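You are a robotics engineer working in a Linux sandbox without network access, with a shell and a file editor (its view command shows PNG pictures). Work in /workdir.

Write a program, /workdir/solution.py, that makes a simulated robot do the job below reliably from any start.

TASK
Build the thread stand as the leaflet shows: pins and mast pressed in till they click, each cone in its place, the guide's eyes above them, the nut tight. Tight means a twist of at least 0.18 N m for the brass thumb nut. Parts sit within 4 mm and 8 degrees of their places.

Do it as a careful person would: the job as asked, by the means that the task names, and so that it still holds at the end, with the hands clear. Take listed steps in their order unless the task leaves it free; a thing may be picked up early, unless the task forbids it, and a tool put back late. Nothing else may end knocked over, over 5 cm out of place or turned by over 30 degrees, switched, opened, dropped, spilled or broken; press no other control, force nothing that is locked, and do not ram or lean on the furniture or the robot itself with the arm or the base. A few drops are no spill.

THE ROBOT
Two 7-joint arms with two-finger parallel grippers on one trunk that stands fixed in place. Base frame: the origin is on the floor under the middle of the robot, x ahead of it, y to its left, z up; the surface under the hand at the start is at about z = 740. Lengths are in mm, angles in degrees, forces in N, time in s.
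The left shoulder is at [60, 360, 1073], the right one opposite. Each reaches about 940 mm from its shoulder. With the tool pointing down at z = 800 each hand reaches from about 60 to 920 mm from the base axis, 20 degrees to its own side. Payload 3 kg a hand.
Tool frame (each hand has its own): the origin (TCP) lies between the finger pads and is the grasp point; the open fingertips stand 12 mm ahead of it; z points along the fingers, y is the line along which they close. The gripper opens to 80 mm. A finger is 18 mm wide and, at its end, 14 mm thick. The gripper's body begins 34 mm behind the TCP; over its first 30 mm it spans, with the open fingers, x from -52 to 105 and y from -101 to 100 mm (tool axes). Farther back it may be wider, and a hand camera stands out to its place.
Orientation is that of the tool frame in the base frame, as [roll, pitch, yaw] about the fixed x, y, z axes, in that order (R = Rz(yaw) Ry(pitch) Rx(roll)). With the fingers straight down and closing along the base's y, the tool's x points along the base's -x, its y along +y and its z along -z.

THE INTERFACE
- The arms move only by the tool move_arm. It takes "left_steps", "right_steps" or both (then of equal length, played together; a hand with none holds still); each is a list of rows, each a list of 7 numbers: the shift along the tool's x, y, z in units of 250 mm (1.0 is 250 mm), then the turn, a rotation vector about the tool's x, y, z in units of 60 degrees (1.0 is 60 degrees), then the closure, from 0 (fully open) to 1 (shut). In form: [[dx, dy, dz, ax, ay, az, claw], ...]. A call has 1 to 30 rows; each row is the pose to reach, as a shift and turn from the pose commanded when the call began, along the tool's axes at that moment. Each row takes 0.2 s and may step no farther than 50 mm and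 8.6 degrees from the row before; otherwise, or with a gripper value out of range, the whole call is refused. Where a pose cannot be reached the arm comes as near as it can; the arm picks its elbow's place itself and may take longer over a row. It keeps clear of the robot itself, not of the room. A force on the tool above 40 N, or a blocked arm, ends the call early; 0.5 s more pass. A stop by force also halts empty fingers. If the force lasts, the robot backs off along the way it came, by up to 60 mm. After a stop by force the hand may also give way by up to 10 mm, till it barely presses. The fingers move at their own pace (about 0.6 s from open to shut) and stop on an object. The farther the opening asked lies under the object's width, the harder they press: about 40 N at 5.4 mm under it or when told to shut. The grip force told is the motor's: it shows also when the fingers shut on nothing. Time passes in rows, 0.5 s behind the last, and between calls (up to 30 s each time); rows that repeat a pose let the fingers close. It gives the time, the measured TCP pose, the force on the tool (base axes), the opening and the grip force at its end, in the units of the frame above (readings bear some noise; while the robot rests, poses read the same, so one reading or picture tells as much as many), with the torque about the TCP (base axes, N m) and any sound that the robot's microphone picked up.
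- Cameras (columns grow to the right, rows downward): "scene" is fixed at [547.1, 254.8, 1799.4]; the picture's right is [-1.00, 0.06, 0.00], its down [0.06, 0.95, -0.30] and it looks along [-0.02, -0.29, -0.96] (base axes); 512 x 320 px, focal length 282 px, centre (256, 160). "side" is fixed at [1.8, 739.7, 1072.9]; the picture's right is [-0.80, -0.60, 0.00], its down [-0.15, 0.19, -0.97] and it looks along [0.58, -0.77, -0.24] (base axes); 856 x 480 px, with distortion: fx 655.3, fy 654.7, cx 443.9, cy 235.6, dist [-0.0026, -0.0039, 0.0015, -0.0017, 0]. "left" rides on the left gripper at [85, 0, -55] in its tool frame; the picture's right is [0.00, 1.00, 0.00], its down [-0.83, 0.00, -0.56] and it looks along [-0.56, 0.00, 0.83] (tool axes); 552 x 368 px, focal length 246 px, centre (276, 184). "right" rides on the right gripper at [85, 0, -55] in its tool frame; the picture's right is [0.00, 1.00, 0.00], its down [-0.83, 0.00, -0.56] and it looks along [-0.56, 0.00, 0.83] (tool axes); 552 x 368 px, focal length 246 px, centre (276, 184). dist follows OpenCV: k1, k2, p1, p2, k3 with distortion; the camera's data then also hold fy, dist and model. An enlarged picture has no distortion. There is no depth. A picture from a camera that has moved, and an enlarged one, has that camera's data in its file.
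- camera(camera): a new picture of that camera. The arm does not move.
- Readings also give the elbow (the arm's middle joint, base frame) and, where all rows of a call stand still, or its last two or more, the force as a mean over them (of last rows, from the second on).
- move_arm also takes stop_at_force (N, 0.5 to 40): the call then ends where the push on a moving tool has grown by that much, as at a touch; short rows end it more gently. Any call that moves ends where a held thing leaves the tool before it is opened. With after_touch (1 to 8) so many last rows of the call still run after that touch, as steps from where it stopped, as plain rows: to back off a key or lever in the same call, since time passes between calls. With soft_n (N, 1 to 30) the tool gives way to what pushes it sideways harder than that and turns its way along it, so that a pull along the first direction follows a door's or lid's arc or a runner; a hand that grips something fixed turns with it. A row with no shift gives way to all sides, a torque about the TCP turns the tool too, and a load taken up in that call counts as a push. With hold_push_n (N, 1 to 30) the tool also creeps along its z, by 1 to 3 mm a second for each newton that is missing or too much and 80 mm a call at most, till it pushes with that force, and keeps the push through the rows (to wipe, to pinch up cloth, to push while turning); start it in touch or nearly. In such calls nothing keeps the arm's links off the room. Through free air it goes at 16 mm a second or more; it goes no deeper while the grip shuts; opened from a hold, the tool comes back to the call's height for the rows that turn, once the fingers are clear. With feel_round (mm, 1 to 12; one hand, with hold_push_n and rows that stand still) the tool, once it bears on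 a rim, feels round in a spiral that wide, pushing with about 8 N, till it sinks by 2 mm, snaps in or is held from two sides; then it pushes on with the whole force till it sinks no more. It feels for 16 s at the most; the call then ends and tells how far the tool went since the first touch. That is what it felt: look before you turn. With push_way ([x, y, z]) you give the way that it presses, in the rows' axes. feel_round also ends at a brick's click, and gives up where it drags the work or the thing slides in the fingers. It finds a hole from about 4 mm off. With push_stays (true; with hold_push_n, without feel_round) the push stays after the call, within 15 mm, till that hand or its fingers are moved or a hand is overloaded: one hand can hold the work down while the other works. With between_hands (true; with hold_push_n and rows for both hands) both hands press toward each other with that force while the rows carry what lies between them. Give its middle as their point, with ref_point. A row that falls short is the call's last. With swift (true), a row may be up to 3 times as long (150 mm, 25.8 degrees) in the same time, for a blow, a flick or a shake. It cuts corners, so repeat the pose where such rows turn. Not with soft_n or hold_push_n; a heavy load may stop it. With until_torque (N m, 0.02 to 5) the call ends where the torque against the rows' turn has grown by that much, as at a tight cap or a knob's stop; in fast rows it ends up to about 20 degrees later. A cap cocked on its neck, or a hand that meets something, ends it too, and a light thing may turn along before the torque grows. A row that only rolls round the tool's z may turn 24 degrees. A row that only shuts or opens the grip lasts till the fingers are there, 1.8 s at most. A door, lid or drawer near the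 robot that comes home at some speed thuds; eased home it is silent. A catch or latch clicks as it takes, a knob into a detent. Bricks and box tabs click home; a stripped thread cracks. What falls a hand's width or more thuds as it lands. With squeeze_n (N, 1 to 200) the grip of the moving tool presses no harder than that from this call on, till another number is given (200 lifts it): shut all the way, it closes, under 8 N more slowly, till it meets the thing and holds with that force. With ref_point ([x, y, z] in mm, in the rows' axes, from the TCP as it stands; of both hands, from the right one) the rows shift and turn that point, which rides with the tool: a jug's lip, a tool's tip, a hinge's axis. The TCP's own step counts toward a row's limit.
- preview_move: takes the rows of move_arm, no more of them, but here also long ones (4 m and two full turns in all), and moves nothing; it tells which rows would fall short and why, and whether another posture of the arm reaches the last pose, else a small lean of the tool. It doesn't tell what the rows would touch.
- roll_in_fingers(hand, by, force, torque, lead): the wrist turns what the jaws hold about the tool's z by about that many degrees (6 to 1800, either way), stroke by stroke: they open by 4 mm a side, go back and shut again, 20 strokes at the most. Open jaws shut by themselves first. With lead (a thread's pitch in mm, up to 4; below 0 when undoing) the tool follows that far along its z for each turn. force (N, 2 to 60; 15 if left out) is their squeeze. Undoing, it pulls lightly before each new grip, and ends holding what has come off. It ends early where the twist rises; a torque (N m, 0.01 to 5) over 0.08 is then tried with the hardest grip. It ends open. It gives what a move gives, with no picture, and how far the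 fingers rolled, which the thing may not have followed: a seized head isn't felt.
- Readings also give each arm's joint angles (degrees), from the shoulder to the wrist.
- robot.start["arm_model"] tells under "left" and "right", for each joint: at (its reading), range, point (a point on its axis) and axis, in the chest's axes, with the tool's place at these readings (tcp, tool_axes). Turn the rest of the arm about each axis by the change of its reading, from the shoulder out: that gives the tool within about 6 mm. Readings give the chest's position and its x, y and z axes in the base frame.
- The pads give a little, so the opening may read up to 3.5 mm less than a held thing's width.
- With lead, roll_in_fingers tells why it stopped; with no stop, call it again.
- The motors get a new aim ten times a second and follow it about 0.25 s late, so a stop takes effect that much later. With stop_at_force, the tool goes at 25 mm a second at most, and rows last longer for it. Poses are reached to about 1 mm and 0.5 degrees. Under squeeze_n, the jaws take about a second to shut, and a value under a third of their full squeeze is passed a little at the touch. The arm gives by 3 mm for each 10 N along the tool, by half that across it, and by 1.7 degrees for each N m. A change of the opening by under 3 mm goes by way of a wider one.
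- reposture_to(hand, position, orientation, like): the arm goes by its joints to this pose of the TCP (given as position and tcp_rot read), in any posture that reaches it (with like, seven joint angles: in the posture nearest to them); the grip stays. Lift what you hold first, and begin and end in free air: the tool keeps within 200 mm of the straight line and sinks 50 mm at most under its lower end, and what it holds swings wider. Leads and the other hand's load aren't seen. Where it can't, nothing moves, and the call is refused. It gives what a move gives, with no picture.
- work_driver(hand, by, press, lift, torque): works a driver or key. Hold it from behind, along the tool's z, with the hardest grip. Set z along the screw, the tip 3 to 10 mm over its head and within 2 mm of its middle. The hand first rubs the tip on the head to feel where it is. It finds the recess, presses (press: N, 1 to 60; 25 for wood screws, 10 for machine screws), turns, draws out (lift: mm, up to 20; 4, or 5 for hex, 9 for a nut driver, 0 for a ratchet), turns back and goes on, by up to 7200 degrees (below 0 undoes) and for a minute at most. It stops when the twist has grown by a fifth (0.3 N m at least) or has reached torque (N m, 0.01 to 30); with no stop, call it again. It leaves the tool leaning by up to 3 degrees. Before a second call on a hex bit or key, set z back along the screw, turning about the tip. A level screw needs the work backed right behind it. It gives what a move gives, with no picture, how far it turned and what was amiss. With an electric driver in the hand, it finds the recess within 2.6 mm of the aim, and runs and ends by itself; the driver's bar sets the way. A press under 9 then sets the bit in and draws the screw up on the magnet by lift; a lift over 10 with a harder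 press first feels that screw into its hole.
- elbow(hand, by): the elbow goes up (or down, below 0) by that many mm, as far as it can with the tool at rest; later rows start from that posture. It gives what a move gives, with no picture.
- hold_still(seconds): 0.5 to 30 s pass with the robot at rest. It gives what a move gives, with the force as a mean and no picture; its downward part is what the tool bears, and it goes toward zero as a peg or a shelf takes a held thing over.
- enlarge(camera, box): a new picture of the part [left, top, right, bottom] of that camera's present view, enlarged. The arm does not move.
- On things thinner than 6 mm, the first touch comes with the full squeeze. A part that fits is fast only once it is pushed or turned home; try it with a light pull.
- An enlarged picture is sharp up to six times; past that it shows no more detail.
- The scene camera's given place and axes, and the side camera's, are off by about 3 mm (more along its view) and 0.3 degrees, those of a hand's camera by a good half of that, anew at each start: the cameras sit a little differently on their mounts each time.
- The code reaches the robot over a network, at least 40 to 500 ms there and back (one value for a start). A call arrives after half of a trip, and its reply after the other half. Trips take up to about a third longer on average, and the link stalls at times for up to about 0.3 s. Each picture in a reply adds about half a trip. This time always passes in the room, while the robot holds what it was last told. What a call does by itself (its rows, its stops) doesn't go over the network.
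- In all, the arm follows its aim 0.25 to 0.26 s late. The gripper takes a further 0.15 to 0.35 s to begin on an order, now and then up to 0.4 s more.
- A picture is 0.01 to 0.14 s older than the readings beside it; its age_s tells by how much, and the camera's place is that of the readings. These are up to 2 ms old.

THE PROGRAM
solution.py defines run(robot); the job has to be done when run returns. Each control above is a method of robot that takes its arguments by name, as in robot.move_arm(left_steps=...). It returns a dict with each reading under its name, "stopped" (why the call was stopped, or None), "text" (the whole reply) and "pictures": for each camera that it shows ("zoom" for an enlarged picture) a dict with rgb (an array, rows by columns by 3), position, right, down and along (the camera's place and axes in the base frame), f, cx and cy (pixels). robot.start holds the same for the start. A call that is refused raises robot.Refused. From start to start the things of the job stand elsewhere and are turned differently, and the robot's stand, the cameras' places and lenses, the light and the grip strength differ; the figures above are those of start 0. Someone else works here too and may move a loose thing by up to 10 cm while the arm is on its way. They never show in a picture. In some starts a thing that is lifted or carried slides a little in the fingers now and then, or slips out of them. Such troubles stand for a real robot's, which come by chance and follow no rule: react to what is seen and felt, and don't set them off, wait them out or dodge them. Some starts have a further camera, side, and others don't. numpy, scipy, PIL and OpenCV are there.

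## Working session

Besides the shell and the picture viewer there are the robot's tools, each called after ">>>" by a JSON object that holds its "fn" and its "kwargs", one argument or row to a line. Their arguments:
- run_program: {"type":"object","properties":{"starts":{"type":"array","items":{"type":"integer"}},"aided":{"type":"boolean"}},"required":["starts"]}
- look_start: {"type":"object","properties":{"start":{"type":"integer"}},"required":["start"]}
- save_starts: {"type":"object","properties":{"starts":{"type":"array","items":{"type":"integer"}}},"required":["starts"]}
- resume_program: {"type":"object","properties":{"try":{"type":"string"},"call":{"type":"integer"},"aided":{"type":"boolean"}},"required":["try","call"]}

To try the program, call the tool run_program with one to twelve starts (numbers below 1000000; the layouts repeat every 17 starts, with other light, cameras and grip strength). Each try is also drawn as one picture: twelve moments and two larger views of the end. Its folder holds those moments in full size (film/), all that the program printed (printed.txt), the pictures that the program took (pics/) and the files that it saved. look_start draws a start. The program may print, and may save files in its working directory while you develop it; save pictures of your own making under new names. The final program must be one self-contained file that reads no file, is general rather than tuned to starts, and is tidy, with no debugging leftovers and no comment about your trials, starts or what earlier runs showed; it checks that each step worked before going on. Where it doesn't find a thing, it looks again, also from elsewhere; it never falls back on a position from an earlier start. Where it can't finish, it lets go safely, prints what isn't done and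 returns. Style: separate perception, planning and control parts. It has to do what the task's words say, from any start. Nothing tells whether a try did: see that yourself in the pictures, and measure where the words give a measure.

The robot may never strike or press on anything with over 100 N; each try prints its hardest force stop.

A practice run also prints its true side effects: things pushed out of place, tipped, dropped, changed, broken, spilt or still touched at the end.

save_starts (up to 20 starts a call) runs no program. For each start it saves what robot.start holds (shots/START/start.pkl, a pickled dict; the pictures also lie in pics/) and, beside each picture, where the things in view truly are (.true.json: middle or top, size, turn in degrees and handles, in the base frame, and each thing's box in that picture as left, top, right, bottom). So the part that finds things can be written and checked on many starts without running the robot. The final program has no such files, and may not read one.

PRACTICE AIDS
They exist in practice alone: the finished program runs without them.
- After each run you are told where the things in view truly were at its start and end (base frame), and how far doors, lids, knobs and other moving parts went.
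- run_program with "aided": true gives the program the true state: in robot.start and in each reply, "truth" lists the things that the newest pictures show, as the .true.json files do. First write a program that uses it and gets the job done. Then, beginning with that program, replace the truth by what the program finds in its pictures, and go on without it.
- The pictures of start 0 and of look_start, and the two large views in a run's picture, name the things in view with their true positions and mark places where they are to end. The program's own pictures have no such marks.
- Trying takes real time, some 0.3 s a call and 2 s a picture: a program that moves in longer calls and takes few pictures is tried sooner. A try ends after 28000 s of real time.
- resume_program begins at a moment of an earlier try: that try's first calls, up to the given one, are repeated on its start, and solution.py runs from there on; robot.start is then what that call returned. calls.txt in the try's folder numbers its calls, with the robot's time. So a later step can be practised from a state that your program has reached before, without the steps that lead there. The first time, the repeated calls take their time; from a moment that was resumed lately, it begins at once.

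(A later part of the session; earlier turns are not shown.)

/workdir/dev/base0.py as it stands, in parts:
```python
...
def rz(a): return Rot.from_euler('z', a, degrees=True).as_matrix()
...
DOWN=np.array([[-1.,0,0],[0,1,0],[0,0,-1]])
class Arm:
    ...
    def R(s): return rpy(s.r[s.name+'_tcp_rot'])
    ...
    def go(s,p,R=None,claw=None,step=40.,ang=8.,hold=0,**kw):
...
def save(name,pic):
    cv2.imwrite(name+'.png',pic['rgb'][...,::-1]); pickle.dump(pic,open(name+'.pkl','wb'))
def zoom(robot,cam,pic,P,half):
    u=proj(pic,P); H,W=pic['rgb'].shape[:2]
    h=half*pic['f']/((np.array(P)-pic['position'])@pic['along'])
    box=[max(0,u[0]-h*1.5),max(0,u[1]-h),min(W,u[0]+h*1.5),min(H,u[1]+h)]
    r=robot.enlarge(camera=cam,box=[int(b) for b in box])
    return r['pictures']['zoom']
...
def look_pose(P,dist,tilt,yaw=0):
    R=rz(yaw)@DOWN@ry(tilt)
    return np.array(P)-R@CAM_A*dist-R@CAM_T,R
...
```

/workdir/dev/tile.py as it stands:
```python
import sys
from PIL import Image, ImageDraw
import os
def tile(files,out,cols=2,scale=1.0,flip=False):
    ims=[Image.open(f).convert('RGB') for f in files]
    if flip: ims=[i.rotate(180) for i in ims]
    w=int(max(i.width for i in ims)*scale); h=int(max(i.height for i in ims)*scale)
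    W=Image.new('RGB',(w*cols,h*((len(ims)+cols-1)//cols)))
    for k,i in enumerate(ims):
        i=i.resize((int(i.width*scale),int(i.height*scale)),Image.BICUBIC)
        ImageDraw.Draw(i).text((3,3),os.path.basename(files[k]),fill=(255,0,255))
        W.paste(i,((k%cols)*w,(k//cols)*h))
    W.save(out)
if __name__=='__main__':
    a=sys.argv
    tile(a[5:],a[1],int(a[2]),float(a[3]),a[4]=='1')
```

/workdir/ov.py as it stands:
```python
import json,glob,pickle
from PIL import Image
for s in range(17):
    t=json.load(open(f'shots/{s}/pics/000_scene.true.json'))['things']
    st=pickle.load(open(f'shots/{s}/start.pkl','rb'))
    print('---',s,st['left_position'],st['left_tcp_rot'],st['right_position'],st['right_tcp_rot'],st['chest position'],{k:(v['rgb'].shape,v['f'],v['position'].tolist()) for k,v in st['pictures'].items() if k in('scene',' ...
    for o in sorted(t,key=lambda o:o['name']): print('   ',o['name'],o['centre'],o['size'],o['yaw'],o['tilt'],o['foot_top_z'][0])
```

>>> {"fn": "run_program", "kwargs": {
  "starts": [3],
  "aided": true
}}

```text
start 3: the program ran to its end; ended at 93 s after 108 calls; force stops 0; side effects: none; picture: runs/003_start3/film.png
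truly, at the start (base frame, mm): thread stand base middle [549.0, 121.0, 771.0], turned 89.0 degrees; grey cone disc middle [442.0, 548.0, 744.0], turned 11.0 degrees; white cone insert middle [615.0, -246.0, 768.0], turned -180.0 degrees; red thread cone middle [548.0, -124.0, 800.0], turned -118.0 degrees; grey cone disc middle [526.0, 300.0, 753.0], turned -12.0 degrees; white cone insert middle [396.0, -206.0, 768.0], turned -134.0 degrees; yellow thread cone middle [381.0, -77.0, 800.0], turned 91.0 degrees; grey cone disc middle [550.0, 425.0, 753.0], turned -133.0 degrees; white cone insert middle [659.0, -93.0, 768.0], turned -19.0 degrees; blue thread cone middle [683.0, 51.0, 800.0], turned 171.0 degrees; thread guide middle [399.0, 78.0, 754.0], turned -93.0 degrees; steel spool pin middle [648.0, 410.0, 804.0], turned -90.0 degrees; steel spool pin middle [648.0, 370.0, 804.0], turned -90.0 degrees; steel spool pin middle [648.0, 330.0, 804.0], turned -90.0 degrees; square mast middle [378.0, 294.0, 769.0], turned 110.0 degrees; brass thumb nut middle [419.0, -289.0, 747.0], turned -66.0 degrees
truly, at the end (base frame, mm): thread stand base middle [549.0, 121.0, 771.0], turned 89.0 degrees; grey cone disc middle [442.0, 548.0, 744.0], turned 11.0 degrees; white cone insert middle [615.0, -246.0, 768.0], turned -180.0 degrees; red thread cone middle [548.0, -124.0, 800.0], turned -118.0 degrees; grey cone disc middle [526.0, 300.0, 753.0], turned -12.0 degrees; white cone insert middle [396.0, -206.0, 768.0], turned -134.0 degrees; yellow thread cone middle [381.0, -77.0, 800.0], turned 91.0 degrees; grey cone disc middle [550.0, 425.0, 753.0], turned -133.0 degrees; white cone insert middle [659.0, -93.0, 768.0], turned -19.0 degrees; blue thread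 cone middle [683.0, 51.0, 800.0], turned 171.0 degrees; thread guide middle [399.0, 78.0, 754.0], turned -93.0 degrees; steel spool pin middle [648.0, 410.0, 804.0], turned -90.0 degrees; steel spool pin middle [648.0, 370.0, 804.0], turned -90.0 degrees; steel spool pin middle [648.0, 330.0, 804.0], turned -90.0 degrees; square mast middle [378.0, 294.0, 769.0], turned 110.0 degrees; brass thumb nut middle [419.0, -289.0, 747.0], turned -66.0 degrees
[179.9, 0.1, 180.0] F [0.6, 0.6, -0.9] op 79.8 0.0 stop None t 63.6
left go [ 500  350 1050] -> [ 500.1  348.9 1049.7] [-179.6, -0.1, 179.9] F [0.1, 0.1, 0.4] op 79.8 0.1 stop None t 64.7
right go [ 451.8 -352.1 1049.4] -> [ 451.4 -352.  1050.2] [180.0, 0.0, -180.0] F [0.4, -0.4, -0.4] op 80.0 0.1 stop None t 65.4
right go [ 653.9 -246.   950. ] -> [ 651.1 -245.2  950.3] [179.9, -33.9, 179.9] F [-0.1, 0.1, 0.9] op 80.0 0.0 stop None t 67.5
right go [ 653.9 -246.   893.9] -> [ 654.1 -246.   893.6] [179.9, -34.1, -179.6] F [0.1, -0.1, -0.4] op 80.0 0.0 stop None t 68.7
right go [ 654.1 -246.   950. ] -> [ 654.4 -246.3  950. ] [179.9, -34.0, -179.7] F [-0.1, 0.2, -0.2] op 80.0 0.0 stop None t 69.9
right go [ 568.7 -246.   950. ] -> [ 570.  -244.3  950.9] [-179.8, 10.0, 180.0] F [0.5, -0.1, -0.1] op 80.0 0.1 stop None t 71.7
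right go [ 568.7 -246.   871.9] -> [ 568.9 -244.8  872. ] [-179.8, 9.9, 180.0] F [0.7, -0.1, 0.2] op 80.0 0.1 stop None t 72.9
right go [ 568.9 -244.8  950. ] -> [ 569.5 -246.8  949.9] [-179.9, 9.9, 180.0] F [1.0, 0.5, 0.7] op 80.0 0.0 stop None t 74.2
right go [ 458. -289.  950.] -> [ 456.6 -288.7  950. ] [179.6, -33.9, -179.8] F [0.2, -0.1, 0.5] op 80.0 0.1 stop None t 76.1
right go [ 458.  -289.   840.9] -> [ 457.2 -289.   840.4] [-179.7, -34.1, 179.9] F [-0.4, -0.1, -1.2] op 80.0 0.0 stop None t 77.5
right go [ 457.2 -289.   950. ] -> [ 456.5 -291.   949.5] [-179.7, -33.9, 179.9] F [1.1, 0.3, 0.1] op 80.0 0.1 stop None t 79.0
right go [ 339.2 -289.   950. ] -> [ 362.6 -289.4  950.7] [180.0, 9.0, -180.0] F [-0.6, 0.5, -0.9] op 80.0 0.1 stop None t 81.0
right go [ 339.2 -289.   853. ] -> [ 355.1 -288.3  906.3] [-180.0, 14.0, 179.9] F [-0.9, 0.4, 0.3] op 80.0 0.0 stop None t 82.7
right go [ 355.1 -288.3  950. ] -> [ 354.9 -287.5  950. ] [-180.0, 14.0, 179.9] F [0.3, 0.2, -0.5] op 80.0 0.0 stop None t 84.0
right go [ 586.9 -124.   957.9] -> [ 585.6 -123.7  956.9] [-180.0, -33.9, -180.0] F [0.1, -0.1, 0.5] op 80.0 0.0 stop None t 87.0
right go [ 586.9 -124.   957.9] -> [ 588.  -124.5  957.8] [-180.0, -33.9, -180.0] F [1.6, -0.8, 0.0] op 80.0 0.0 stop None t 88.7
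right go [ 588.  -124.5  957.8] -> [ 587.9 -124.5  957.8] [-180.0, -33.9, -180.0] F [0.6, 0.3, -0.6] op 80.0 0.1 stop None t 89.8
right go [ 447.4 -124.   950. ] -> [ 447.  -124.2  952. ] [179.9, 14.9, 179.9] F [0.4, 0.6, -0.4] op 80.0 0.0 stop None t 91.8
right go [ 447.4 -124.   938.6] -> [ 447.4 -123.3  938.7] [-180.0, 14.7, 180.0] F [-0.2, 0.0, 0.5] op 80.0 0.0 stop None t 92.8
```

```bash
cd /workdir; python3 dev/tile.py pics/t.png 3 1.0 1 runs/003_start3/[ab]_*.png;python3 dev/tile.py pics/t2.png 3 1.0 1 runs/003_start3/[cd]_*.png; head -50 runs/003_start3/printed.txt
```

```text
right go [ 450 -350 1050] -> [ 451.8 -352.1 1049.4] [179.9, 0.2, -179.9] F [0.9, 0.8, 0.1] op 80.0 0.1 stop None t 1.6
left go [ 506.3  302.6 1028.9] -> [ 506.3  302.7 1028.9] [-180.0, 0.0, -179.9] F [0.1, 0.1, 0.0] op 79.8 0.0 stop None t 2.4
left go [587.6 121.  950. ] -> [587.1 121.4 950. ] [-179.9, -34.0, 179.8] F [-0.6, 0.2, 0.8] op 79.8 0.1 stop None t 4.3
left go [587.6 121.  936.9] -> [587.3 121.7 936.4] [180.0, -34.1, 179.8] F [0.2, 0.4, -0.3] op 79.8 0.0 stop None t 5.3
left go [587.3 121.7 950. ] -> [586.5 120.8 950.3] [-179.9, -34.0, 179.8] F [0.6, -1.0, 0.0] op 79.8 0.1 stop None t 6.4
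left go [549.9 121.  950. ] -> [550.1 119.3 950.6] [179.7, -33.8, -179.4] F [-0.2, -0.8, -0.9] op 79.8 0.1 stop None t 7.3
left go [549.9 121.  899.9] -> [549.8 121.3 899.8] [180.0, -34.3, 179.9] F [-0.1, -0.4, -0.5] op 79.8 0.1 stop None t 8.5
left go [549.8 121.3 950. ] -> [551.5 123.  949.4] [-179.9, -34.2, 179.9] F [1.1, 0.7, -0.1] op 79.8 0.0 stop None t 9.8
left go [483.5 121.  950. ] -> [482.3 120.1 950.5] [-179.7, -0.1, 180.0] F [0.4, 0.2, -0.3] op 79.8 0.0 stop None t 11.4
left go [483.5 121.  890.3] -> [484.4 121.7 892.1] [179.9, 0.2, 179.9] F [0.2, 0.4, -0.1] op 79.8 0.0 stop None t 12.6
left go [484.4 121.7 950. ] -> [484.  122.2 949.1] [179.7, 0.1, 179.9] F [-0.4, 0.7, -0.2] op 79.8 0.1 stop None t 13.8
left go [605.9 121.  950. ] -> [606.9 119.6 950.7] [180.0, -33.9, 179.7] F [-0.4, -1.1, 0.6] op 79.8 0.3 stop None t 15.4
left go [605.9 121.  879.9] -> [605.6 121.9 877.8] [179.9, -34.2, -179.7] F [0.5, -1.1, -0.4] op 79.8 0.1 stop None t 16.6
left go [605.6 121.9 950. ] -> [603.  123.  949.6] [179.9, -34.0, -179.7] F [0.5, 1.2, 0.0] op 79.8 0.0 stop None t 17.9
left go [528.2 200.  950. ] -> [527.  197.8 950.4] [-179.7, 0.0, 179.8] F [-0.3, -0.2, -0.8] op 79.8 0.0 stop None t 19.5
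left go [528.2 200.  899.9] -> [531.  199.8 898.9] [179.8, 0.1, -179.7] F [1.0, -0.4, 0.6] op 79.8 0.0 stop None t 20.7
left go [531.  199.8 950. ] -> [531.3 199.5 951.1] [179.9, 0.1, -179.7] F [-0.5, 0.5, -0.2] op 79.8 0.1 stop None t 22.0
left go [437.7  78.  950. ] -> [437.7  77.7 951.8] [179.7, -34.1, -179.8] F [-0.7, -0.7, 0.7] op 79.8 0.0 stop None t 23.6
left go [437.7  78.  905.9] -> [437.1  78.6 903.7] [-179.8, -34.0, 179.9] F [0.4, 0.3, -0.1] op 79.8 0.1 stop None t 24.8
left go [437.1  78.6 950. ] -> [438.4  79.7 950.5] [-179.8, -33.9, 179.8] F [0.1, 0.6, -0.1] op 79.8 0.1 stop None t 26.0
left go [471.  76. 950.] -> [471.1  76.3 950.2] [-179.8, -34.0, 179.8] F [0.2, 0.0, 0.0] op 79.8 0.0 stop None t 26.8
left go [471.   76.  845.9] -> [469.6  76.2 846.8] [179.7, -34.4, -179.9] F [-0.1, 1.3, 0.2] op 79.8 0.1 stop None t 28.2
left go [469.6  76.2 950. ] -> [468.6  76.7 948.5] [179.7, -34.2, -179.9] F [-0.1, -0.3, 0.0] op 79.8 0.0 stop None t 29.7
left go [397.5  76.  950. ] -> [397.7  75.5 950.5] [-179.9, -0.1, -179.8] F [-1.0, -0.2, -0.9] op 79.8 0.0 stop None t 31.3
left go [397.5  76.  869.3] -> [397.2  76.3 867. ] [-179.9, -0.2, -179.9] F [-0.3, 0.0, -0.5] op 79.8 0.0 stop None t 32.7
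left go [397.2  76.3 950. ] -> [396.9  75.4 949.8] [179.8, 0.2, -179.9] F [-0.4, -0.5, -0.8] op 79.8 0.0 stop None t 34.2
left go [416.6 294.  950. ] -> [417.7 294.1 951.7] [-179.5, -34.1, 179.5] F [-0.8, -0.1, 0.6] op 79.8 0.0 stop None t 36.1
left go [416.6 294.  935.9] -> [417.6 293.8 935.8] [179.5, -34.0, -180.0] F [-0.8, 0.2, 1.0] op 79.8 0.1 stop None t 37.1
left go [417.6 293.8 950. ] -> [416.9 293.9 950. ] [179.5, -34.0, -180.0] F [-0.2, 0.3, 0.5] op 79.8 0.0 stop None t 38.2
left go [417. 170. 950.] -> [418.3 170.1 950.6] [180.0, -34.1, -180.0] F [-0.4, 0.7, 0.3] op 79.8 0.1 stop None t 39.6
left go [417.  170.  855.9] -> [417.5 171.1 856. ] [-179.8, -34.2, -180.0] F [0.5, 0.2, 0.6] op 79.8 0.1 stop None t 41.0
left go [417.5 171.1 950. ] -> [415.8 168.8 949.4] [-179.8, -34.0, -180.0] F [-0.7, -0.1, 0.1] op 79.8 0.1 stop None t 42.5
left go [417. 420. 950.] -> [416.3 420.7 949.7] [-179.6, -34.1, 179.9] F [0.5, -0.2, -0.2] op 79.8 0.0 stop None t 44.5
left go [417.  420.  855.9] -> [415.5 421.7 855.6] [179.5, -33.8, -179.6] F [-0.6, 0.0, 0.1] op 79.8 0.1 stop None t 45.9
left go [415.5 421.7 950. ] -> [416.9 420.1 949.6] [179.5, -33.6, -179.6] F [0.2, -0.1, -0.6] op 79.8 0.1 stop None t 47.4
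left go [587.8 370.  950. ] -> [588.5 372.  951.6] [-180.0, 9.6, 180.0] F [0.8, 0.5, -0.3] op 79.8 0.1 stop None t 49.2
left go [587.8 370.  928.2] -> [587.9 369.4 927.4] [-179.9, 10.3, 180.0] F [-0.7, -0.6, 0.1] op 79.8 0.1 stop None t 50.2
left go [587.9 369.4 950. ] -> [588.2 369.3 950.4] [-179.9, 10.3, 180.0] F [-0.3, 1.3, -0.5] op 79.8 0.1 stop None t 51.2
left go [601.7 370.  950. ] -> [601.7 369.4 949.7] [179.8, 9.9, -180.0] F [0.3, 0.9, 0.3] op 79.8 0.1 stop None t 52.0
left go [601.7 370.  948.9] -> [602.3 370.  948.8] [179.9, 10.0, -180.0] F [0.4, 0.2, -0.5] op 79.8 0.0 stop None t 53.0
left go [602.3 370.  950. ] -> [602.3 370.  949.9] [179.9, 10.0, -180.0] F [-0.3, -0.4, -0.3] op 79.8 0.0 stop None t 54.1
left go [564.9 300.  950. ] -> [563.5 299.6 950. ] [-179.6, -33.8, 179.8] F [0.5, -0.6, 0.0] op 79.8 0.0 stop None t 56.1
left go [564.9 300.  863.9] -> [564.8 300.  864.6] [180.0, -34.1, -180.0] F [-0.1, -0.2, 0.5] op 79.8 0.2 stop None t 57.5
left go [564.8 300.  950. ] -> [564.6 301.9 949.8] [180.0, -33.9, -180.0] F [0.1, 0.6, 0.3] op 79.8 0.2 stop None t 59.0
left go [498.5 300.  950. ] -> [499.  298.6 949.9] [179.8, -0.3, -179.9] F [-0.1, 0.1, 0.6] op 79.8 0.0 stop None t 60.5
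left go [498.5 300.  867.3] -> [498.  299.6 866. ] [179.9, 0.1, 180.0] F [0.3, 0.1, 0.0] op 79.8 0.2 stop None t 61.9
left go [ 498.   299.6 1000. ] -> [ 498.3  301.8 1000.7] [179.9, 0.1, 180.0] F [0.6, 0.6, -0.9] op 79.8 0.0 stop None t 63.6
left go [ 500  350 1050] -> [ 500.1  348.9 1049.7] [-179.6, -0.1, 179.9] F [0.1, 0.1, 0.4] op 79.8 0.1 stop None t 64.7
right go [ 451.8 -352.1 1049.4] -> [ 451.4 -352.  1050.2] [180.0, 0.0, -180.0] F [0.4, -0.4, -0.4] op 80.0 0.1 stop None t 65.4
right go [ 653.9 -246.   950. ] -> [ 651.1 -245.2  950.3] [179.9, -33.9, 179.9] F [-0.1, 0.1, 0.9] op 80.0 0.0 stop None t 67.5
```

View /workdir/pics/t.png

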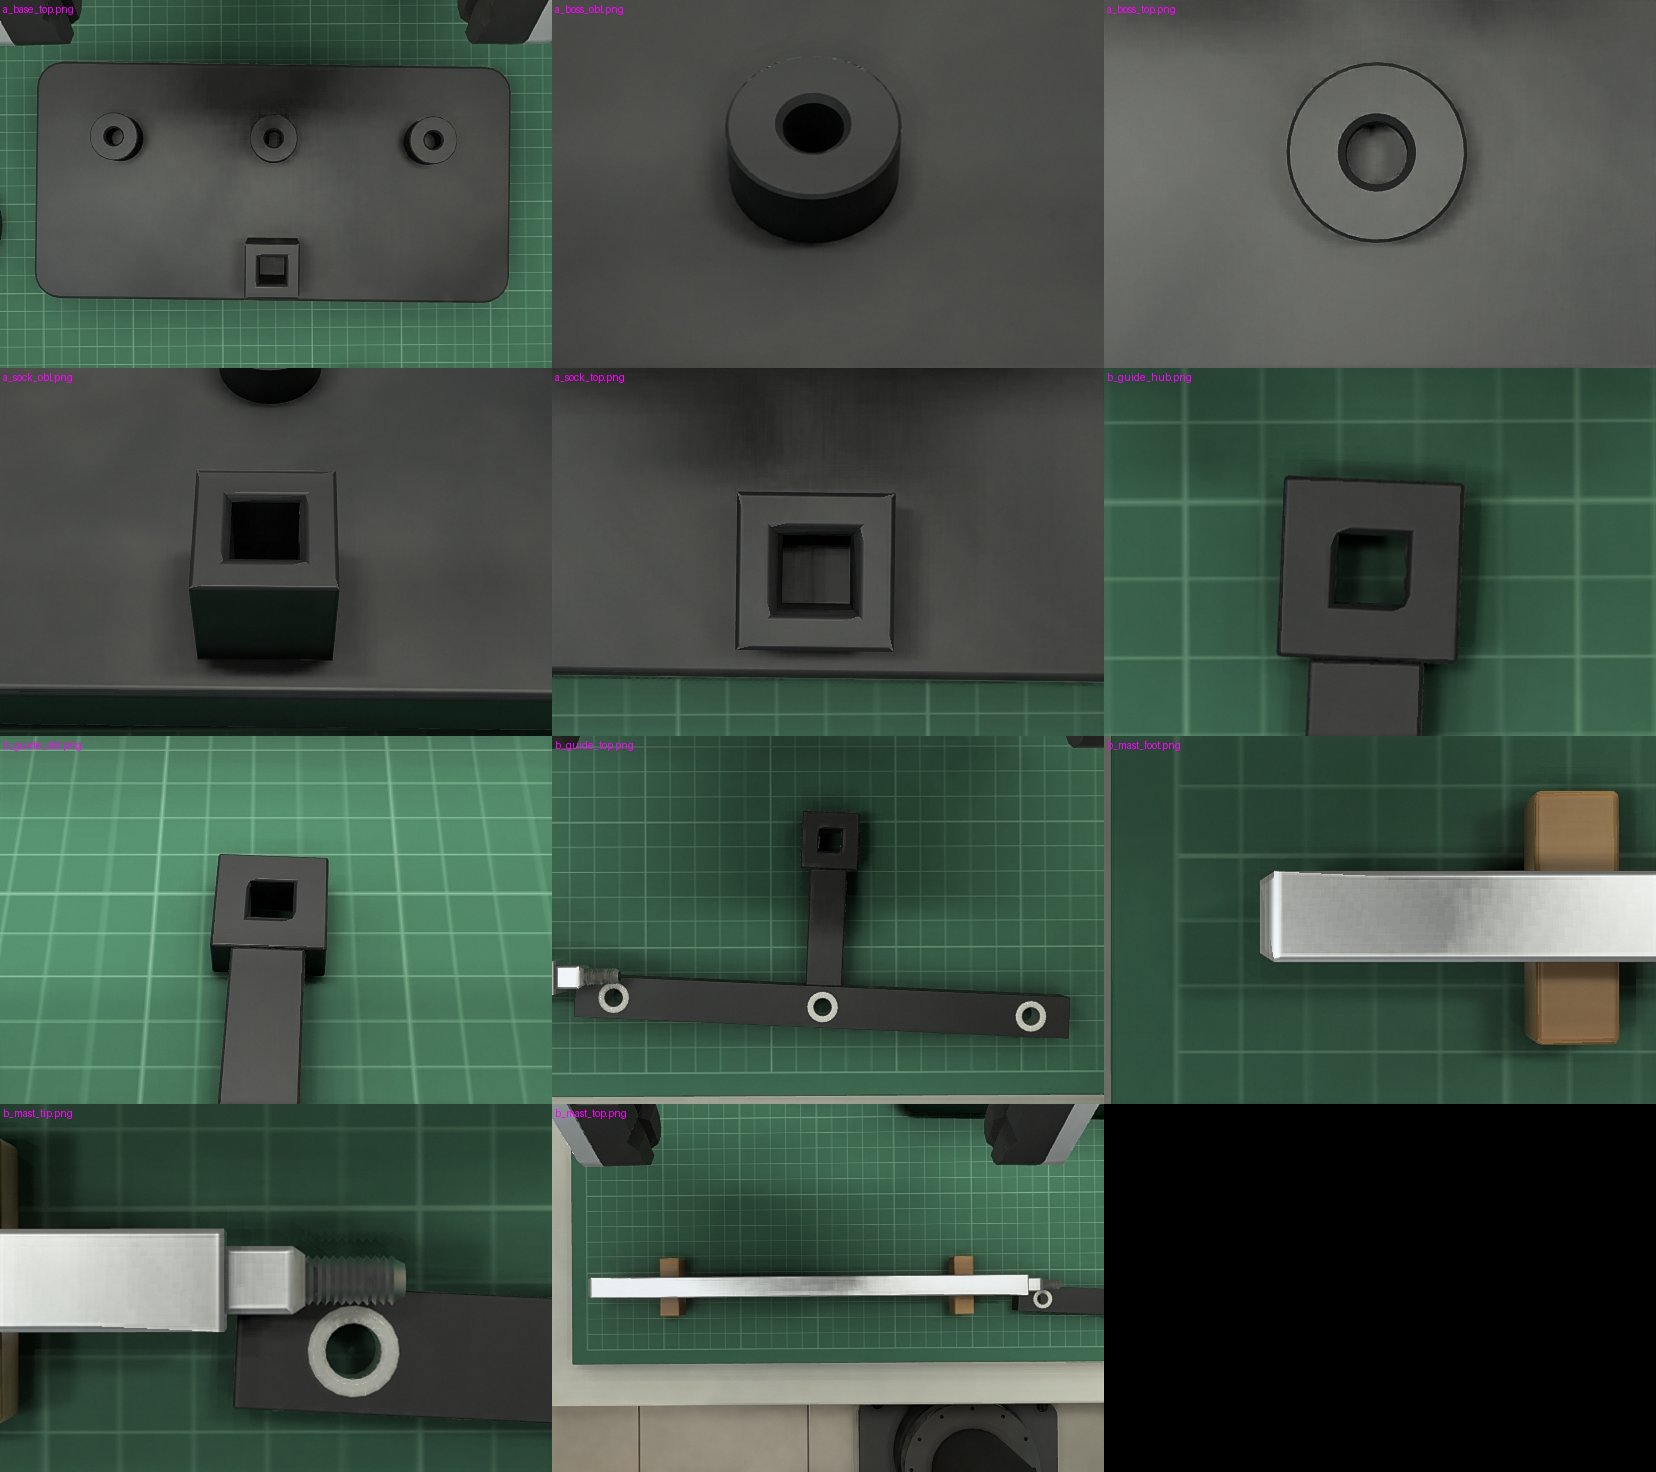

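View /workdir/pics/t2.png

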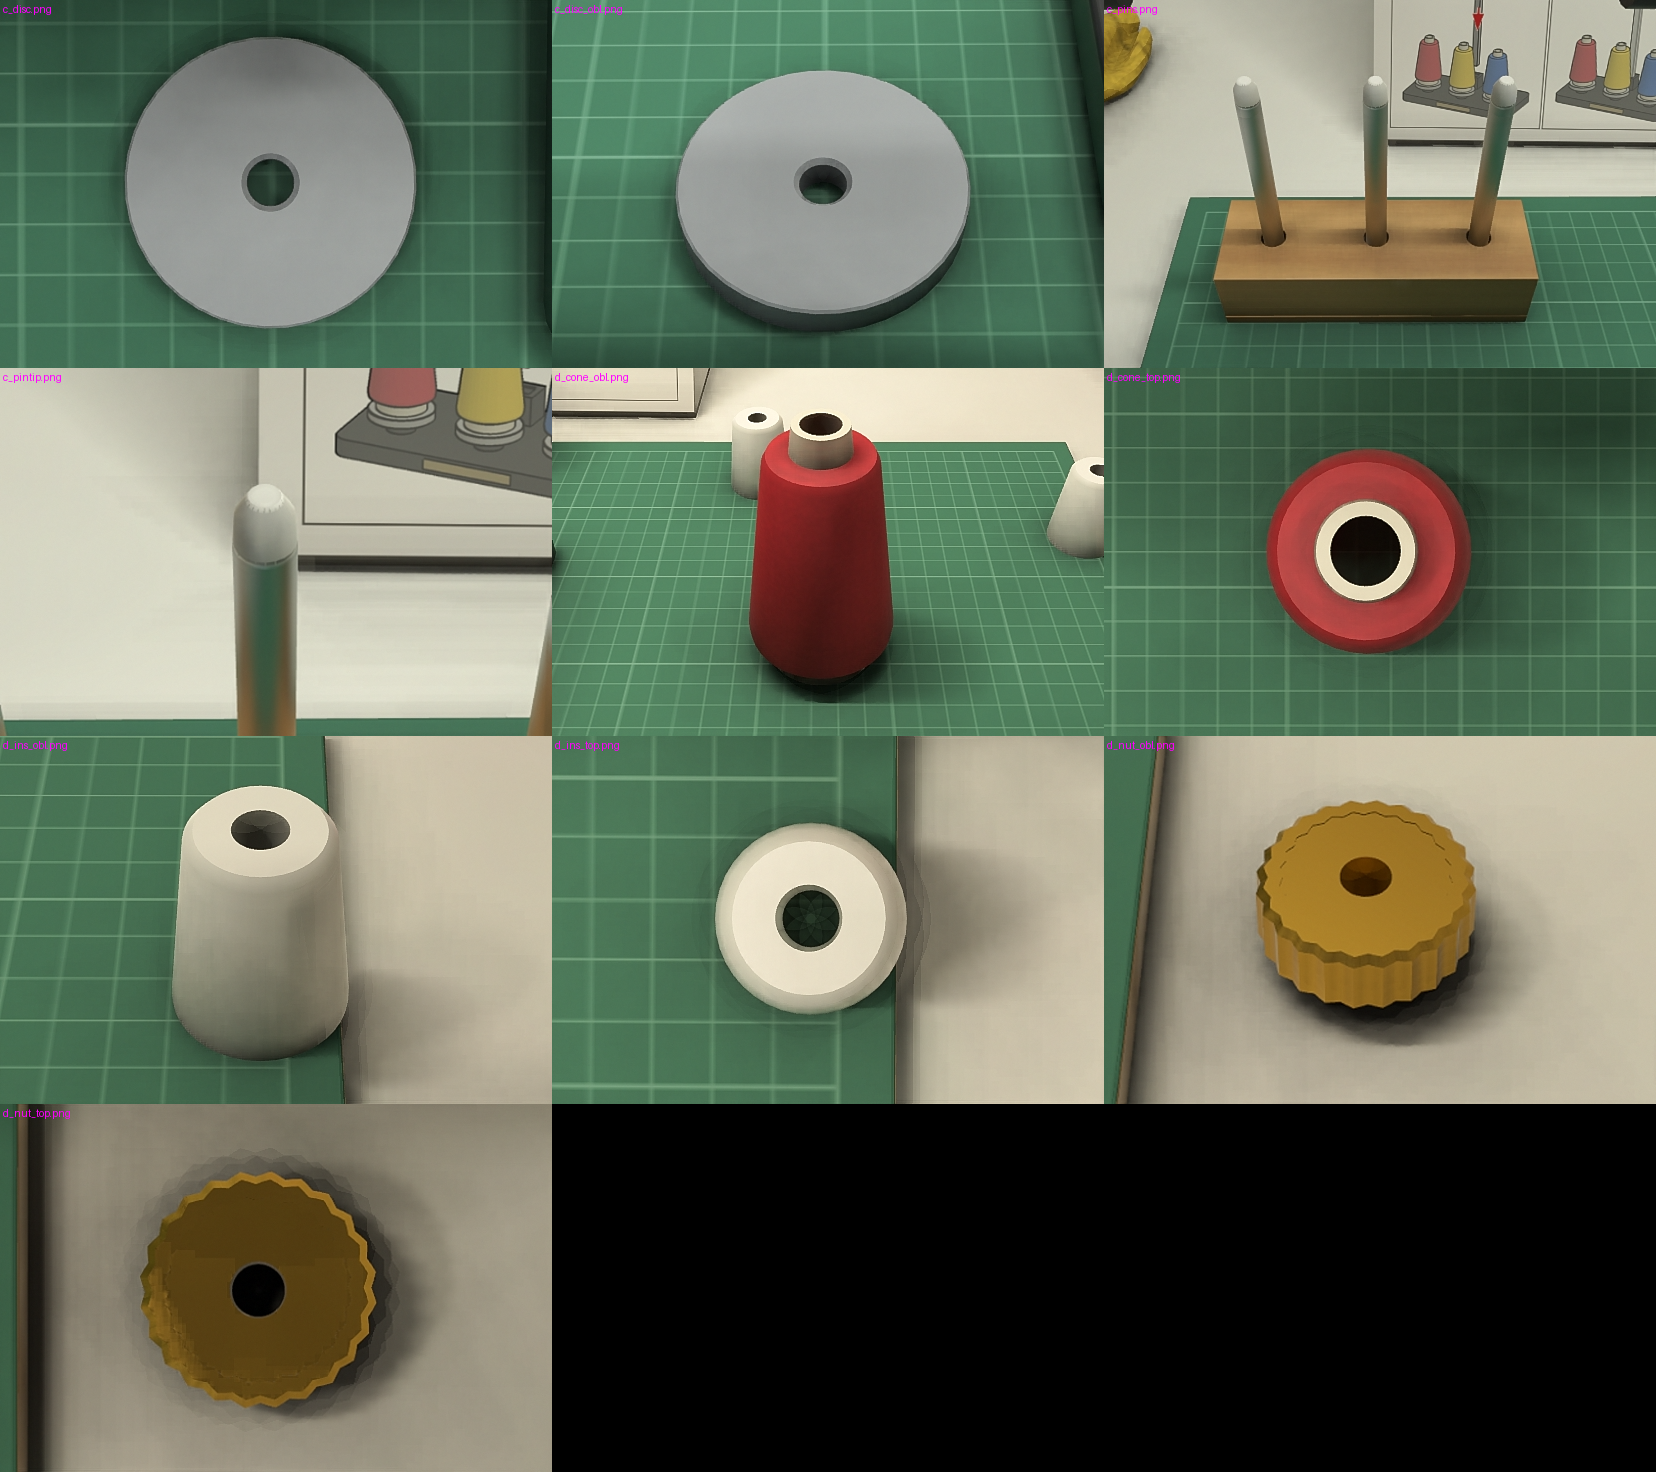

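```bash
cd /workdir
cat dev/base0.py > solution.py; cat >> solution.py <<'E'
import time
def run(robot):
    L=Arm(robot,'left'); R=Arm(robot,'right')
    t0=time.time()
    side=robot.start['pictures']['side']
    R.go([450,-400,1100])
    P=np.array([430,230,1050.])
    v=P-side['position']; az=np.degrees(np.arctan2(v[1],v[0])); print(az)
    def sz(name,half,off=[0,0,60]):
        save(name,zoom(robot,'side',side,L.p+np.array(off),half)); json.dump([L.p.tolist(),L.R.tolist()],open(name+'.json','w'))
    L.go(P,rz(az)@DOWN); sz('h_front',110); sz('h_front_f',40,[0,0,15])
    L.go(P,rz(az+90)@DOWN); sz('h_side',110); sz('h_side_f',40,[0,0,15]); sz('h_side_arm',220,[0,0,180])
    L.go(P,rz(az+90)@DOWN,claw=1,hold=4); L.go(P,rz(az)@DOWN,claw=1); sz('h_front_shut',40,[0,0,15]); sz('h_front_arm',220,[0,0,180])
    L.go(P,DOWN,claw=0)
    print('t',time.time()-t0)
    r=robot.enlarge(camera='left',box=[0,0,552,368]); print(r['text'],{k:v for k,v in r['pictures']['zoom'].items() if k!='rgb'})
    r=robot.enlarge(camera='left',box=[100.5,100.25,200.5,300]); print(r['text'],r['pictures']['zoom']['rgb'].shape,{k:v for k,v in r['pictures']['zoom'].items() if k!='rgb'})
    try:
        r=robot.enlarge(camera='left',box=[-50,-40,200,100]); print(r['text'],r['pictures']['zoom']['rgb'].shape,{k:v for k,v in r['pictures']['zoom'].items() if k!='rgb'})
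    except robot.Refused as e: print(e)
    B=np.array([573,-50,775.])
    def shot(A,name,P,dist,tilt,half,yaw=0):
        p,Rm=look_pose(P,dist,tilt,yaw)
        A.go(p,Rm,hold=1)
        r=robot.camera(camera=A.name); pic=r['pictures'][A.name]
        z=zoom(robot,A.name,pic,P,half); z['tcp']=A.p; z['R']=A.R; z['joints']=A.r[A.name+'_joint angles']
        save(name,z)
    for A,other in ((L,R),(R,L)):
        other.go([450,400 if other is L else -400,1100],DOWN)
        for k,(d,t,y) in enumerate([(300,0,0),(270,34,0),(380,34,0),(290,10,60),(290,10,-60),(290,30,-90),(290,0,-30),(290,0,30)]):
            shot(A,f'cal_{A.name}_{k}',B,d,t,85,y)
        A.go([500,0,1100],DOWN)
    print('t',time.time()-t0)
    R.go([450,-400,1100],DOWN)
    r=robot.preview_move(left_steps=[[0,0,0.5,0,0,0,0],[-3,0,0.5,0,0,0,0],[0,0,0.5,0,0,0,0],[0,0,0.5,0,0,4,0],[0,0,0.5,0,0,-2.5,0]]); print(r)
    r=robot.preview_move(left_steps=[[0,0,0.5,0,0,0,0]]); print(r)
E
```

```text
(no output)
```

>>> {"fn": "run_program", "kwargs": {
  "starts": [0]
}}

```text
start 0: the program ran to its end; ended at 79 s after 71 calls; force stops 0; side effects: none; picture: runs/004_start0/film.png
truly, at the start (base frame, mm): thread stand base middle [573.0, -50.0, 771.0], turned -90.0 degrees; grey cone disc middle [386.0, 294.0, 753.0], turned -179.0 degrees; white cone insert middle [573.0, -229.0, 768.0], turned 165.0 degrees; red thread cone middle [362.0, -257.0, 800.0], turned -15.0 degrees; grey cone disc middle [578.0, 150.0, 753.0], turned 165.0 degrees; white cone insert middle [390.0, -473.0, 759.0], turned -90.0 degrees; yellow thread cone middle [760.0, 20.0, 788.0], turned -153.0 degrees; grey cone disc middle [497.0, 358.0, 744.0], turned 72.0 degrees; white cone insert middle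 [346.0, -358.0, 768.0], turned 33.0 degrees; blue thread cone middle [622.0, -364.0, 800.0], turned 178.0 degrees; thread guide middle [413.0, -115.0, 754.0], turned -90.0 degrees; steel spool pin middle [648.0, 260.0, 804.0], turned -90.0 degrees; steel spool pin middle [648.0, 220.0, 804.0], turned -90.0 degrees; steel spool pin middle [648.0, 180.0, 804.0], turned -90.0 degrees; square mast middle [378.0, 144.0, 769.0], turned 115.0 degrees; brass thumb nut middle [321.0, -122.0, 752.0], turned 124.0 degrees
truly, at the end (base frame, mm): thread stand base middle [573.0, -50.0, 771.0], turned -90.0 degrees; grey cone disc middle [386.0, 294.0, 753.0], turned -179.0 degrees; white cone insert middle [573.0, -229.0, 768.0], turned 165.0 degrees; red thread cone middle [362.0, -257.0, 800.0], turned -15.0 degrees; grey cone disc middle [578.0, 150.0, 753.0], turned 165.0 degrees; white cone insert middle [390.0, -473.0, 759.0], turned -90.0 degrees; yellow thread cone middle [760.0, 20.0, 788.0], turned -153.0 degrees; grey cone disc middle [497.0, 358.0, 744.0], turned 72.0 degrees; white cone insert middle [346.0, -358.0, 768.0], turned 33.0 degrees; blue thread cone middle [622.0, -364.0, 800.0], turned 178.0 degrees; thread guide middle [413.0, -115.0, 754.0], turned -90.0 degrees; steel spool pin middle [648.0, 260.0, 804.0], turned -90.0 degrees; steel spool pin middle [648.0, 220.0, 804.0], turned -90.0 degrees; steel spool pin middle [648.0, 180.0, 804.0], turned -90.0 degrees; square mast middle [378.0, 144.0, 769.0], turned 115.0 degrees; brass thumb nut middle [321.0, -122.0, 752.0], turned 124.0 degrees
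0.2, -119.9] F [1.1, 1.0, -0.4] op 79.2 0.1 stop None t 30.1
left go [550.6 -11.1 970.5] -> [551.7 -11.7 970.9] [179.7, -10.1, 120.0] F [-0.1, -0.5, 0.3] op 79.2 0.0 stop None t 34.8
left go [573.  -74.7 974.1] -> [572.6 -74.8 973. ] [179.8, -29.8, 90.1] F [0.2, 0.2, 1.2] op 79.2 0.0 stop None t 37.4
left go [505.3 -10.9 959.7] -> [505.2  -9.8 960.2] [180.0, -0.1, 150.3] F [-0.1, 1.0, 0.3] op 79.2 0.1 stop None t 40.8
left go [505.3 -89.1 959.7] -> [504. -90. 960.] [179.7, 0.1, -150.4] F [0.0, -0.7, 0.3] op 79.2 0.1 stop None t 43.9
left go [ 500    0 1100] -> [4.9990e+02 9.0000e-01 1.0998e+03] [-179.8, 0.1, 180.0] F [0.4, 0.5, -1.3] op 79.2 0.1 stop None t 46.2
left go [ 450  400 1100] -> [ 448.4  400.1 1102.4] [-179.7, 0.2, 180.0] F [0.9, -0.1, -0.1] op 79.2 0.1 stop None t 49.1
right go [489.2 -50.  968. ] -> [488.1 -49.7 968.9] [-179.9, 0.0, -179.9] F [-0.4, -0.4, -0.1] op 80.3 0.0 stop None t 52.1
right go [611.6 -50.  951.9] -> [612.  -50.3 951.6] [-180.0, -34.0, 180.0] F [0.4, -0.1, -0.1] op 80.3 0.0 stop None t 54.7
right go [ 611.1  -50.  1061.9] -> [ 610.5  -50.4 1060.7] [-180.0, -33.9, 179.9] F [0.5, -0.3, 0.5] op 80.3 0.0 stop None t 56.8
right go [550.6 -88.9 970.5] -> [550.7 -87.9 972.3] [179.9, -9.9, -120.0] F [0.1, 0.1, 0.5] op 80.3 0.1 stop None t 60.2
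right go [550.6 -11.1 970.5] -> [551.6 -12.3 969.4] [180.0, -9.7, 120.1] F [-0.4, -0.7, -0.3] op 80.3 0.0 stop None t 64.7
right go [573.  -74.7 974.1] -> [572.5 -74.3 973. ] [-179.6, -30.4, 89.7] F [0.3, 1.2, 0.3] op 80.3 0.0 stop None t 67.2
right go [505.3 -10.9 959.7] -> [505.2 -11.  960.1] [179.9, 0.2, 150.3] F [-1.0, -1.2, 1.0] op 80.3 0.1 stop None t 70.5
right go [505.3 -89.1 959.7] -> [505.7 -90.3 960.5] [179.9, 0.0, -150.2] F [0.3, -0.2, -0.2] op 80.3 0.1 stop None t 73.7
right go [ 500    0 1100] -> [4.9990e+02 4.0000e-01 1.0977e+03] [-179.5, 0.1, 179.8] F [0.1, 0.3, -0.7] op 80.3 0.0 stop None t 76.0
t 55.7372100353241
right go [ 450 -400 1100] -> [ 450.8 -398.3 1099.6] [179.6, 0.0, -179.6] F [0.3, 0.2, -0.8] op 80.3 0.1 stop None t 78.9
{'stopped': None, 'text': 'left hand would fall short: row 2, 3 (row 2: the arm is stretched; short by 342.0 mm and 0.0 degrees; another posture of the arm reaches the last pose)', 'left hand would fall short': 'row 2, 3 (row 2: the arm is stretched; short by 342.0 mm and 0.0 degrees; another posture of the arm reaches the last pose)', 'pictures': {}}
{'stopped': None, 'text': 'every row is in reach', 'every row is in reach': '', 'pictures': {}}
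```

```bash
cd /workdir; d=$(ls -d runs/*|tail -1); cut -c1-900 $d/printed.txt; python3 dev/tile.py pics/t.png 2 0.9 0 $d/h_*.png
```

```text
right go [ 450 -400 1100] -> [ 450.1 -400.2 1099.8] [180.0, 0.0, 180.0] F [-0.6, -0.5, 0.7] op 80.3 0.0 stop None t 2.4
-49.966313742079755
left go [ 430.  230. 1050.] -> [ 429.2  229.4 1050. ] [179.9, 0.2, 129.6] F [0.5, 0.0, -1.2] op 80.1 0.1 stop None t 4.5
left go [ 430.  230. 1050.] -> [ 430.7  230.3 1050. ] [179.8, -0.1, -139.4] F [0.0, -0.5, 0.3] op 80.1 0.0 stop None t 8.3
left go [ 430.  230. 1050.] -> [ 430.   230.6 1050.3] [179.8, -0.1, -140.1] F [0.0, -0.7, 1.0] op 0.0 30.7 stop None t 11.0
left go [ 430.  230. 1050.] -> [ 429.9  229.6 1049.1] [179.8, -0.1, 129.7] F [0.1, 0.2, 0.3] op 0.0 30.1 stop None t 14.1
left go [ 430.  230. 1050.] -> [ 429.9  229.8 1050.7] [-179.8, 0.2, -179.3] F [-0.8, 1.5, -0.3] op 79.2 0.0 stop None t 16.9
t 12.907501220703125
1.00 times; it has an f, cx and cy of its own {'position': array([ 344.2,  229.4, 1105. ]), 'right': array([-0.0087,  1.    , -0.0032]), 'down': array([0.8247, 0.0091, 0.5656]), 'along': array([ 0.5656,  0.0023, -0.8247]), 'f': 246.2, 'cx': 276.0, 'cy': 184.0, 'age_s': 0.041}
1.84 times; it has an f, cx and cy of its own (368, 552, 3) {'position': array([ 344.1,  229.5, 1105. ]), 'right': array([-0.0076,  1.    , -0.0031]), 'down': array([0.8246, 0.0081, 0.5657]), 'along': array([ 0.5657,  0.0018, -0.8246]), 'f': 453.5, 'cx': 507.2, 'cy': 154.3, 'age_s': 0.052}
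-50 is not a number from 0 to 552
right go [ 450 -400 1100] -> [ 450.1 -400.2 1099.8] [180.0, 0.0, 180.0] F [0.1, -0.9, -0.2] op 80.3 0.0 stop None t 19.5
left go [489.2 -50.  968. ] -> [485.9 -50.7 967.4] [-179.9, -0.2, 179.6] F [-1.4, 0.0, 0.2] op 79.2 0.0 stop None t 22.0
left go [611.6 -50.  951.9] -> [613.  -49.8 951.8] [-180.0, -34.0, 180.0] F [0.3, -0.1, -0.9] op 79.2 0.0 stop None t 24.7
left go [ 611.1  -50.  1061.9] -> [ 610.6  -51.9 1001.9] [-180.0, -33.9, 180.0] F [-0.2, 0.5, -1.2] op 79.2 0.0 stop None t 26.6
left go [550.6 -88.9 970.5] -> [550.7 -85.8 970.4] [179.9, -10.2, -119.9] F [1.1, 1.0, -0.4] op 79.2 0.1 stop None t 30.1
left go [550.6 -11.1 970.5] -> [551.7 -11.7 970.9] [179.7, -10.1, 120.0] F [-0.1, -0.5, 0.3] op 79.2 0.0 stop None t 34.8
left go [573.  -74.7 974.1] -> [572.6 -74.8 973. ] [179.8, -29.8, 90.1] F [0.2, 0.2, 1.2] op 79.2 0.0 stop None t 37.4
left go [505.3 -10.9 959.7] -> [505.2  -9.8 960.2] [180.0, -0.1, 150.3] F [-0.1, 1.0, 0.3] op 79.2 0.1 stop None t 40.8
left go [505.3 -89.1 959.7] -> [504. -90. 960.] [179.7, 0.1, -150.4] F [0.0, -0.7, 0.3] op 79.2 0.1 stop None t 43.9
left go [ 500    0 1100] -> [4.9990e+02 9.0000e-01 1.0998e+03] [-179.8, 0.1, 180.0] F [0.4, 0.5, -1.3] op 79.2 0.1 stop None t 46.2
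left go [ 450  400 1100] -> [ 448.4  400.1 1102.4] [-179.7, 0.2, 180.0] F [0.9, -0.1, -0.1] op 79.2 0.1 stop None t 49.1
right go [489.2 -50.  968. ] -> [488.1 -49.7 968.9] [-179.9, 0.0, -179.9] F [-0.4, -0.4, -0.1] op 80.3 0.0 stop None t 52.1
right go [611.6 -50.  951.9] -> [612.  -50.3 951.6] [-180.0, -34.0, 180.0] F [0.4, -0.1, -0.1] op 80.3 0.0 stop None t 54.7
right go [ 611.1  -50.  1061.9] -> [ 610.5  -50.4 1060.7] [-180.0, -33.9, 179.9] F [0.5, -0.3, 0.5] op 80.3 0.0 stop None t 56.8
right go [550.6 -88.9 970.5] -> [550.7 -87.9 972.3] [179.9, -9.9, -120.0] F [0.1, 0.1, 0.5] op 80.3 0.1 stop None t 60.2
right go [550.6 -11.1 970.5] -> [551.6 -12.3 969.4] [180.0, -9.7, 120.1] F [-0.4, -0.7, -0.3] op 80.3 0.0 stop None t 64.7
right go [573.  -74.7 974.1] -> [572.5 -74.3 973. ] [-179.6, -30.4, 89.7] F [0.3, 1.2, 0.3] op 80.3 0.0 stop None t 67.2
right go [505.3 -10.9 959.7] -> [505.2 -11.  960.1] [179.9, 0.2, 150.3] F [-1.0, -1.2, 1.0] op 80.3 0.1 stop None t 70.5
right go [505.3 -89.1 959.7] -> [505.7 -90.3 960.5] [179.9, 0.0, -150.2] F [0.3, -0.2, -0.2] op 80.3 0.1 stop None t 73.7
right go [ 500    0 1100] -> [4.9990e+02 4.0000e-01 1.0977e+03] [-179.5, 0.1, 179.8] F [0.1, 0.3, -0.7] op 80.3 0.0 stop None t 76.0
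t 55.7372100353241
right go [ 450 -400 1100] -> [ 450.8 -398.3 1099.6] [179.6, 0.0, -179.6] F [0.3, 0.2, -0.8] op 80.3 0.1 stop None t 78.9
{'stopped': None, 'text': 'left hand would fall short: row 2, 3 (row 2: the arm is stretched; short by 342.0 mm and 0.0 degrees; another posture of the arm reaches the last pose)', 'left hand would fall short': 'row 2, 3 (row 2: the arm is stretched; short by 342.0 mm and 0.0 degrees; another posture of the arm reaches the last pose)', 'pictures': {}}
{'stopped': None, 'text': 'every row is in reach', 'every row is in reach': '', 'pictures': {}}
```

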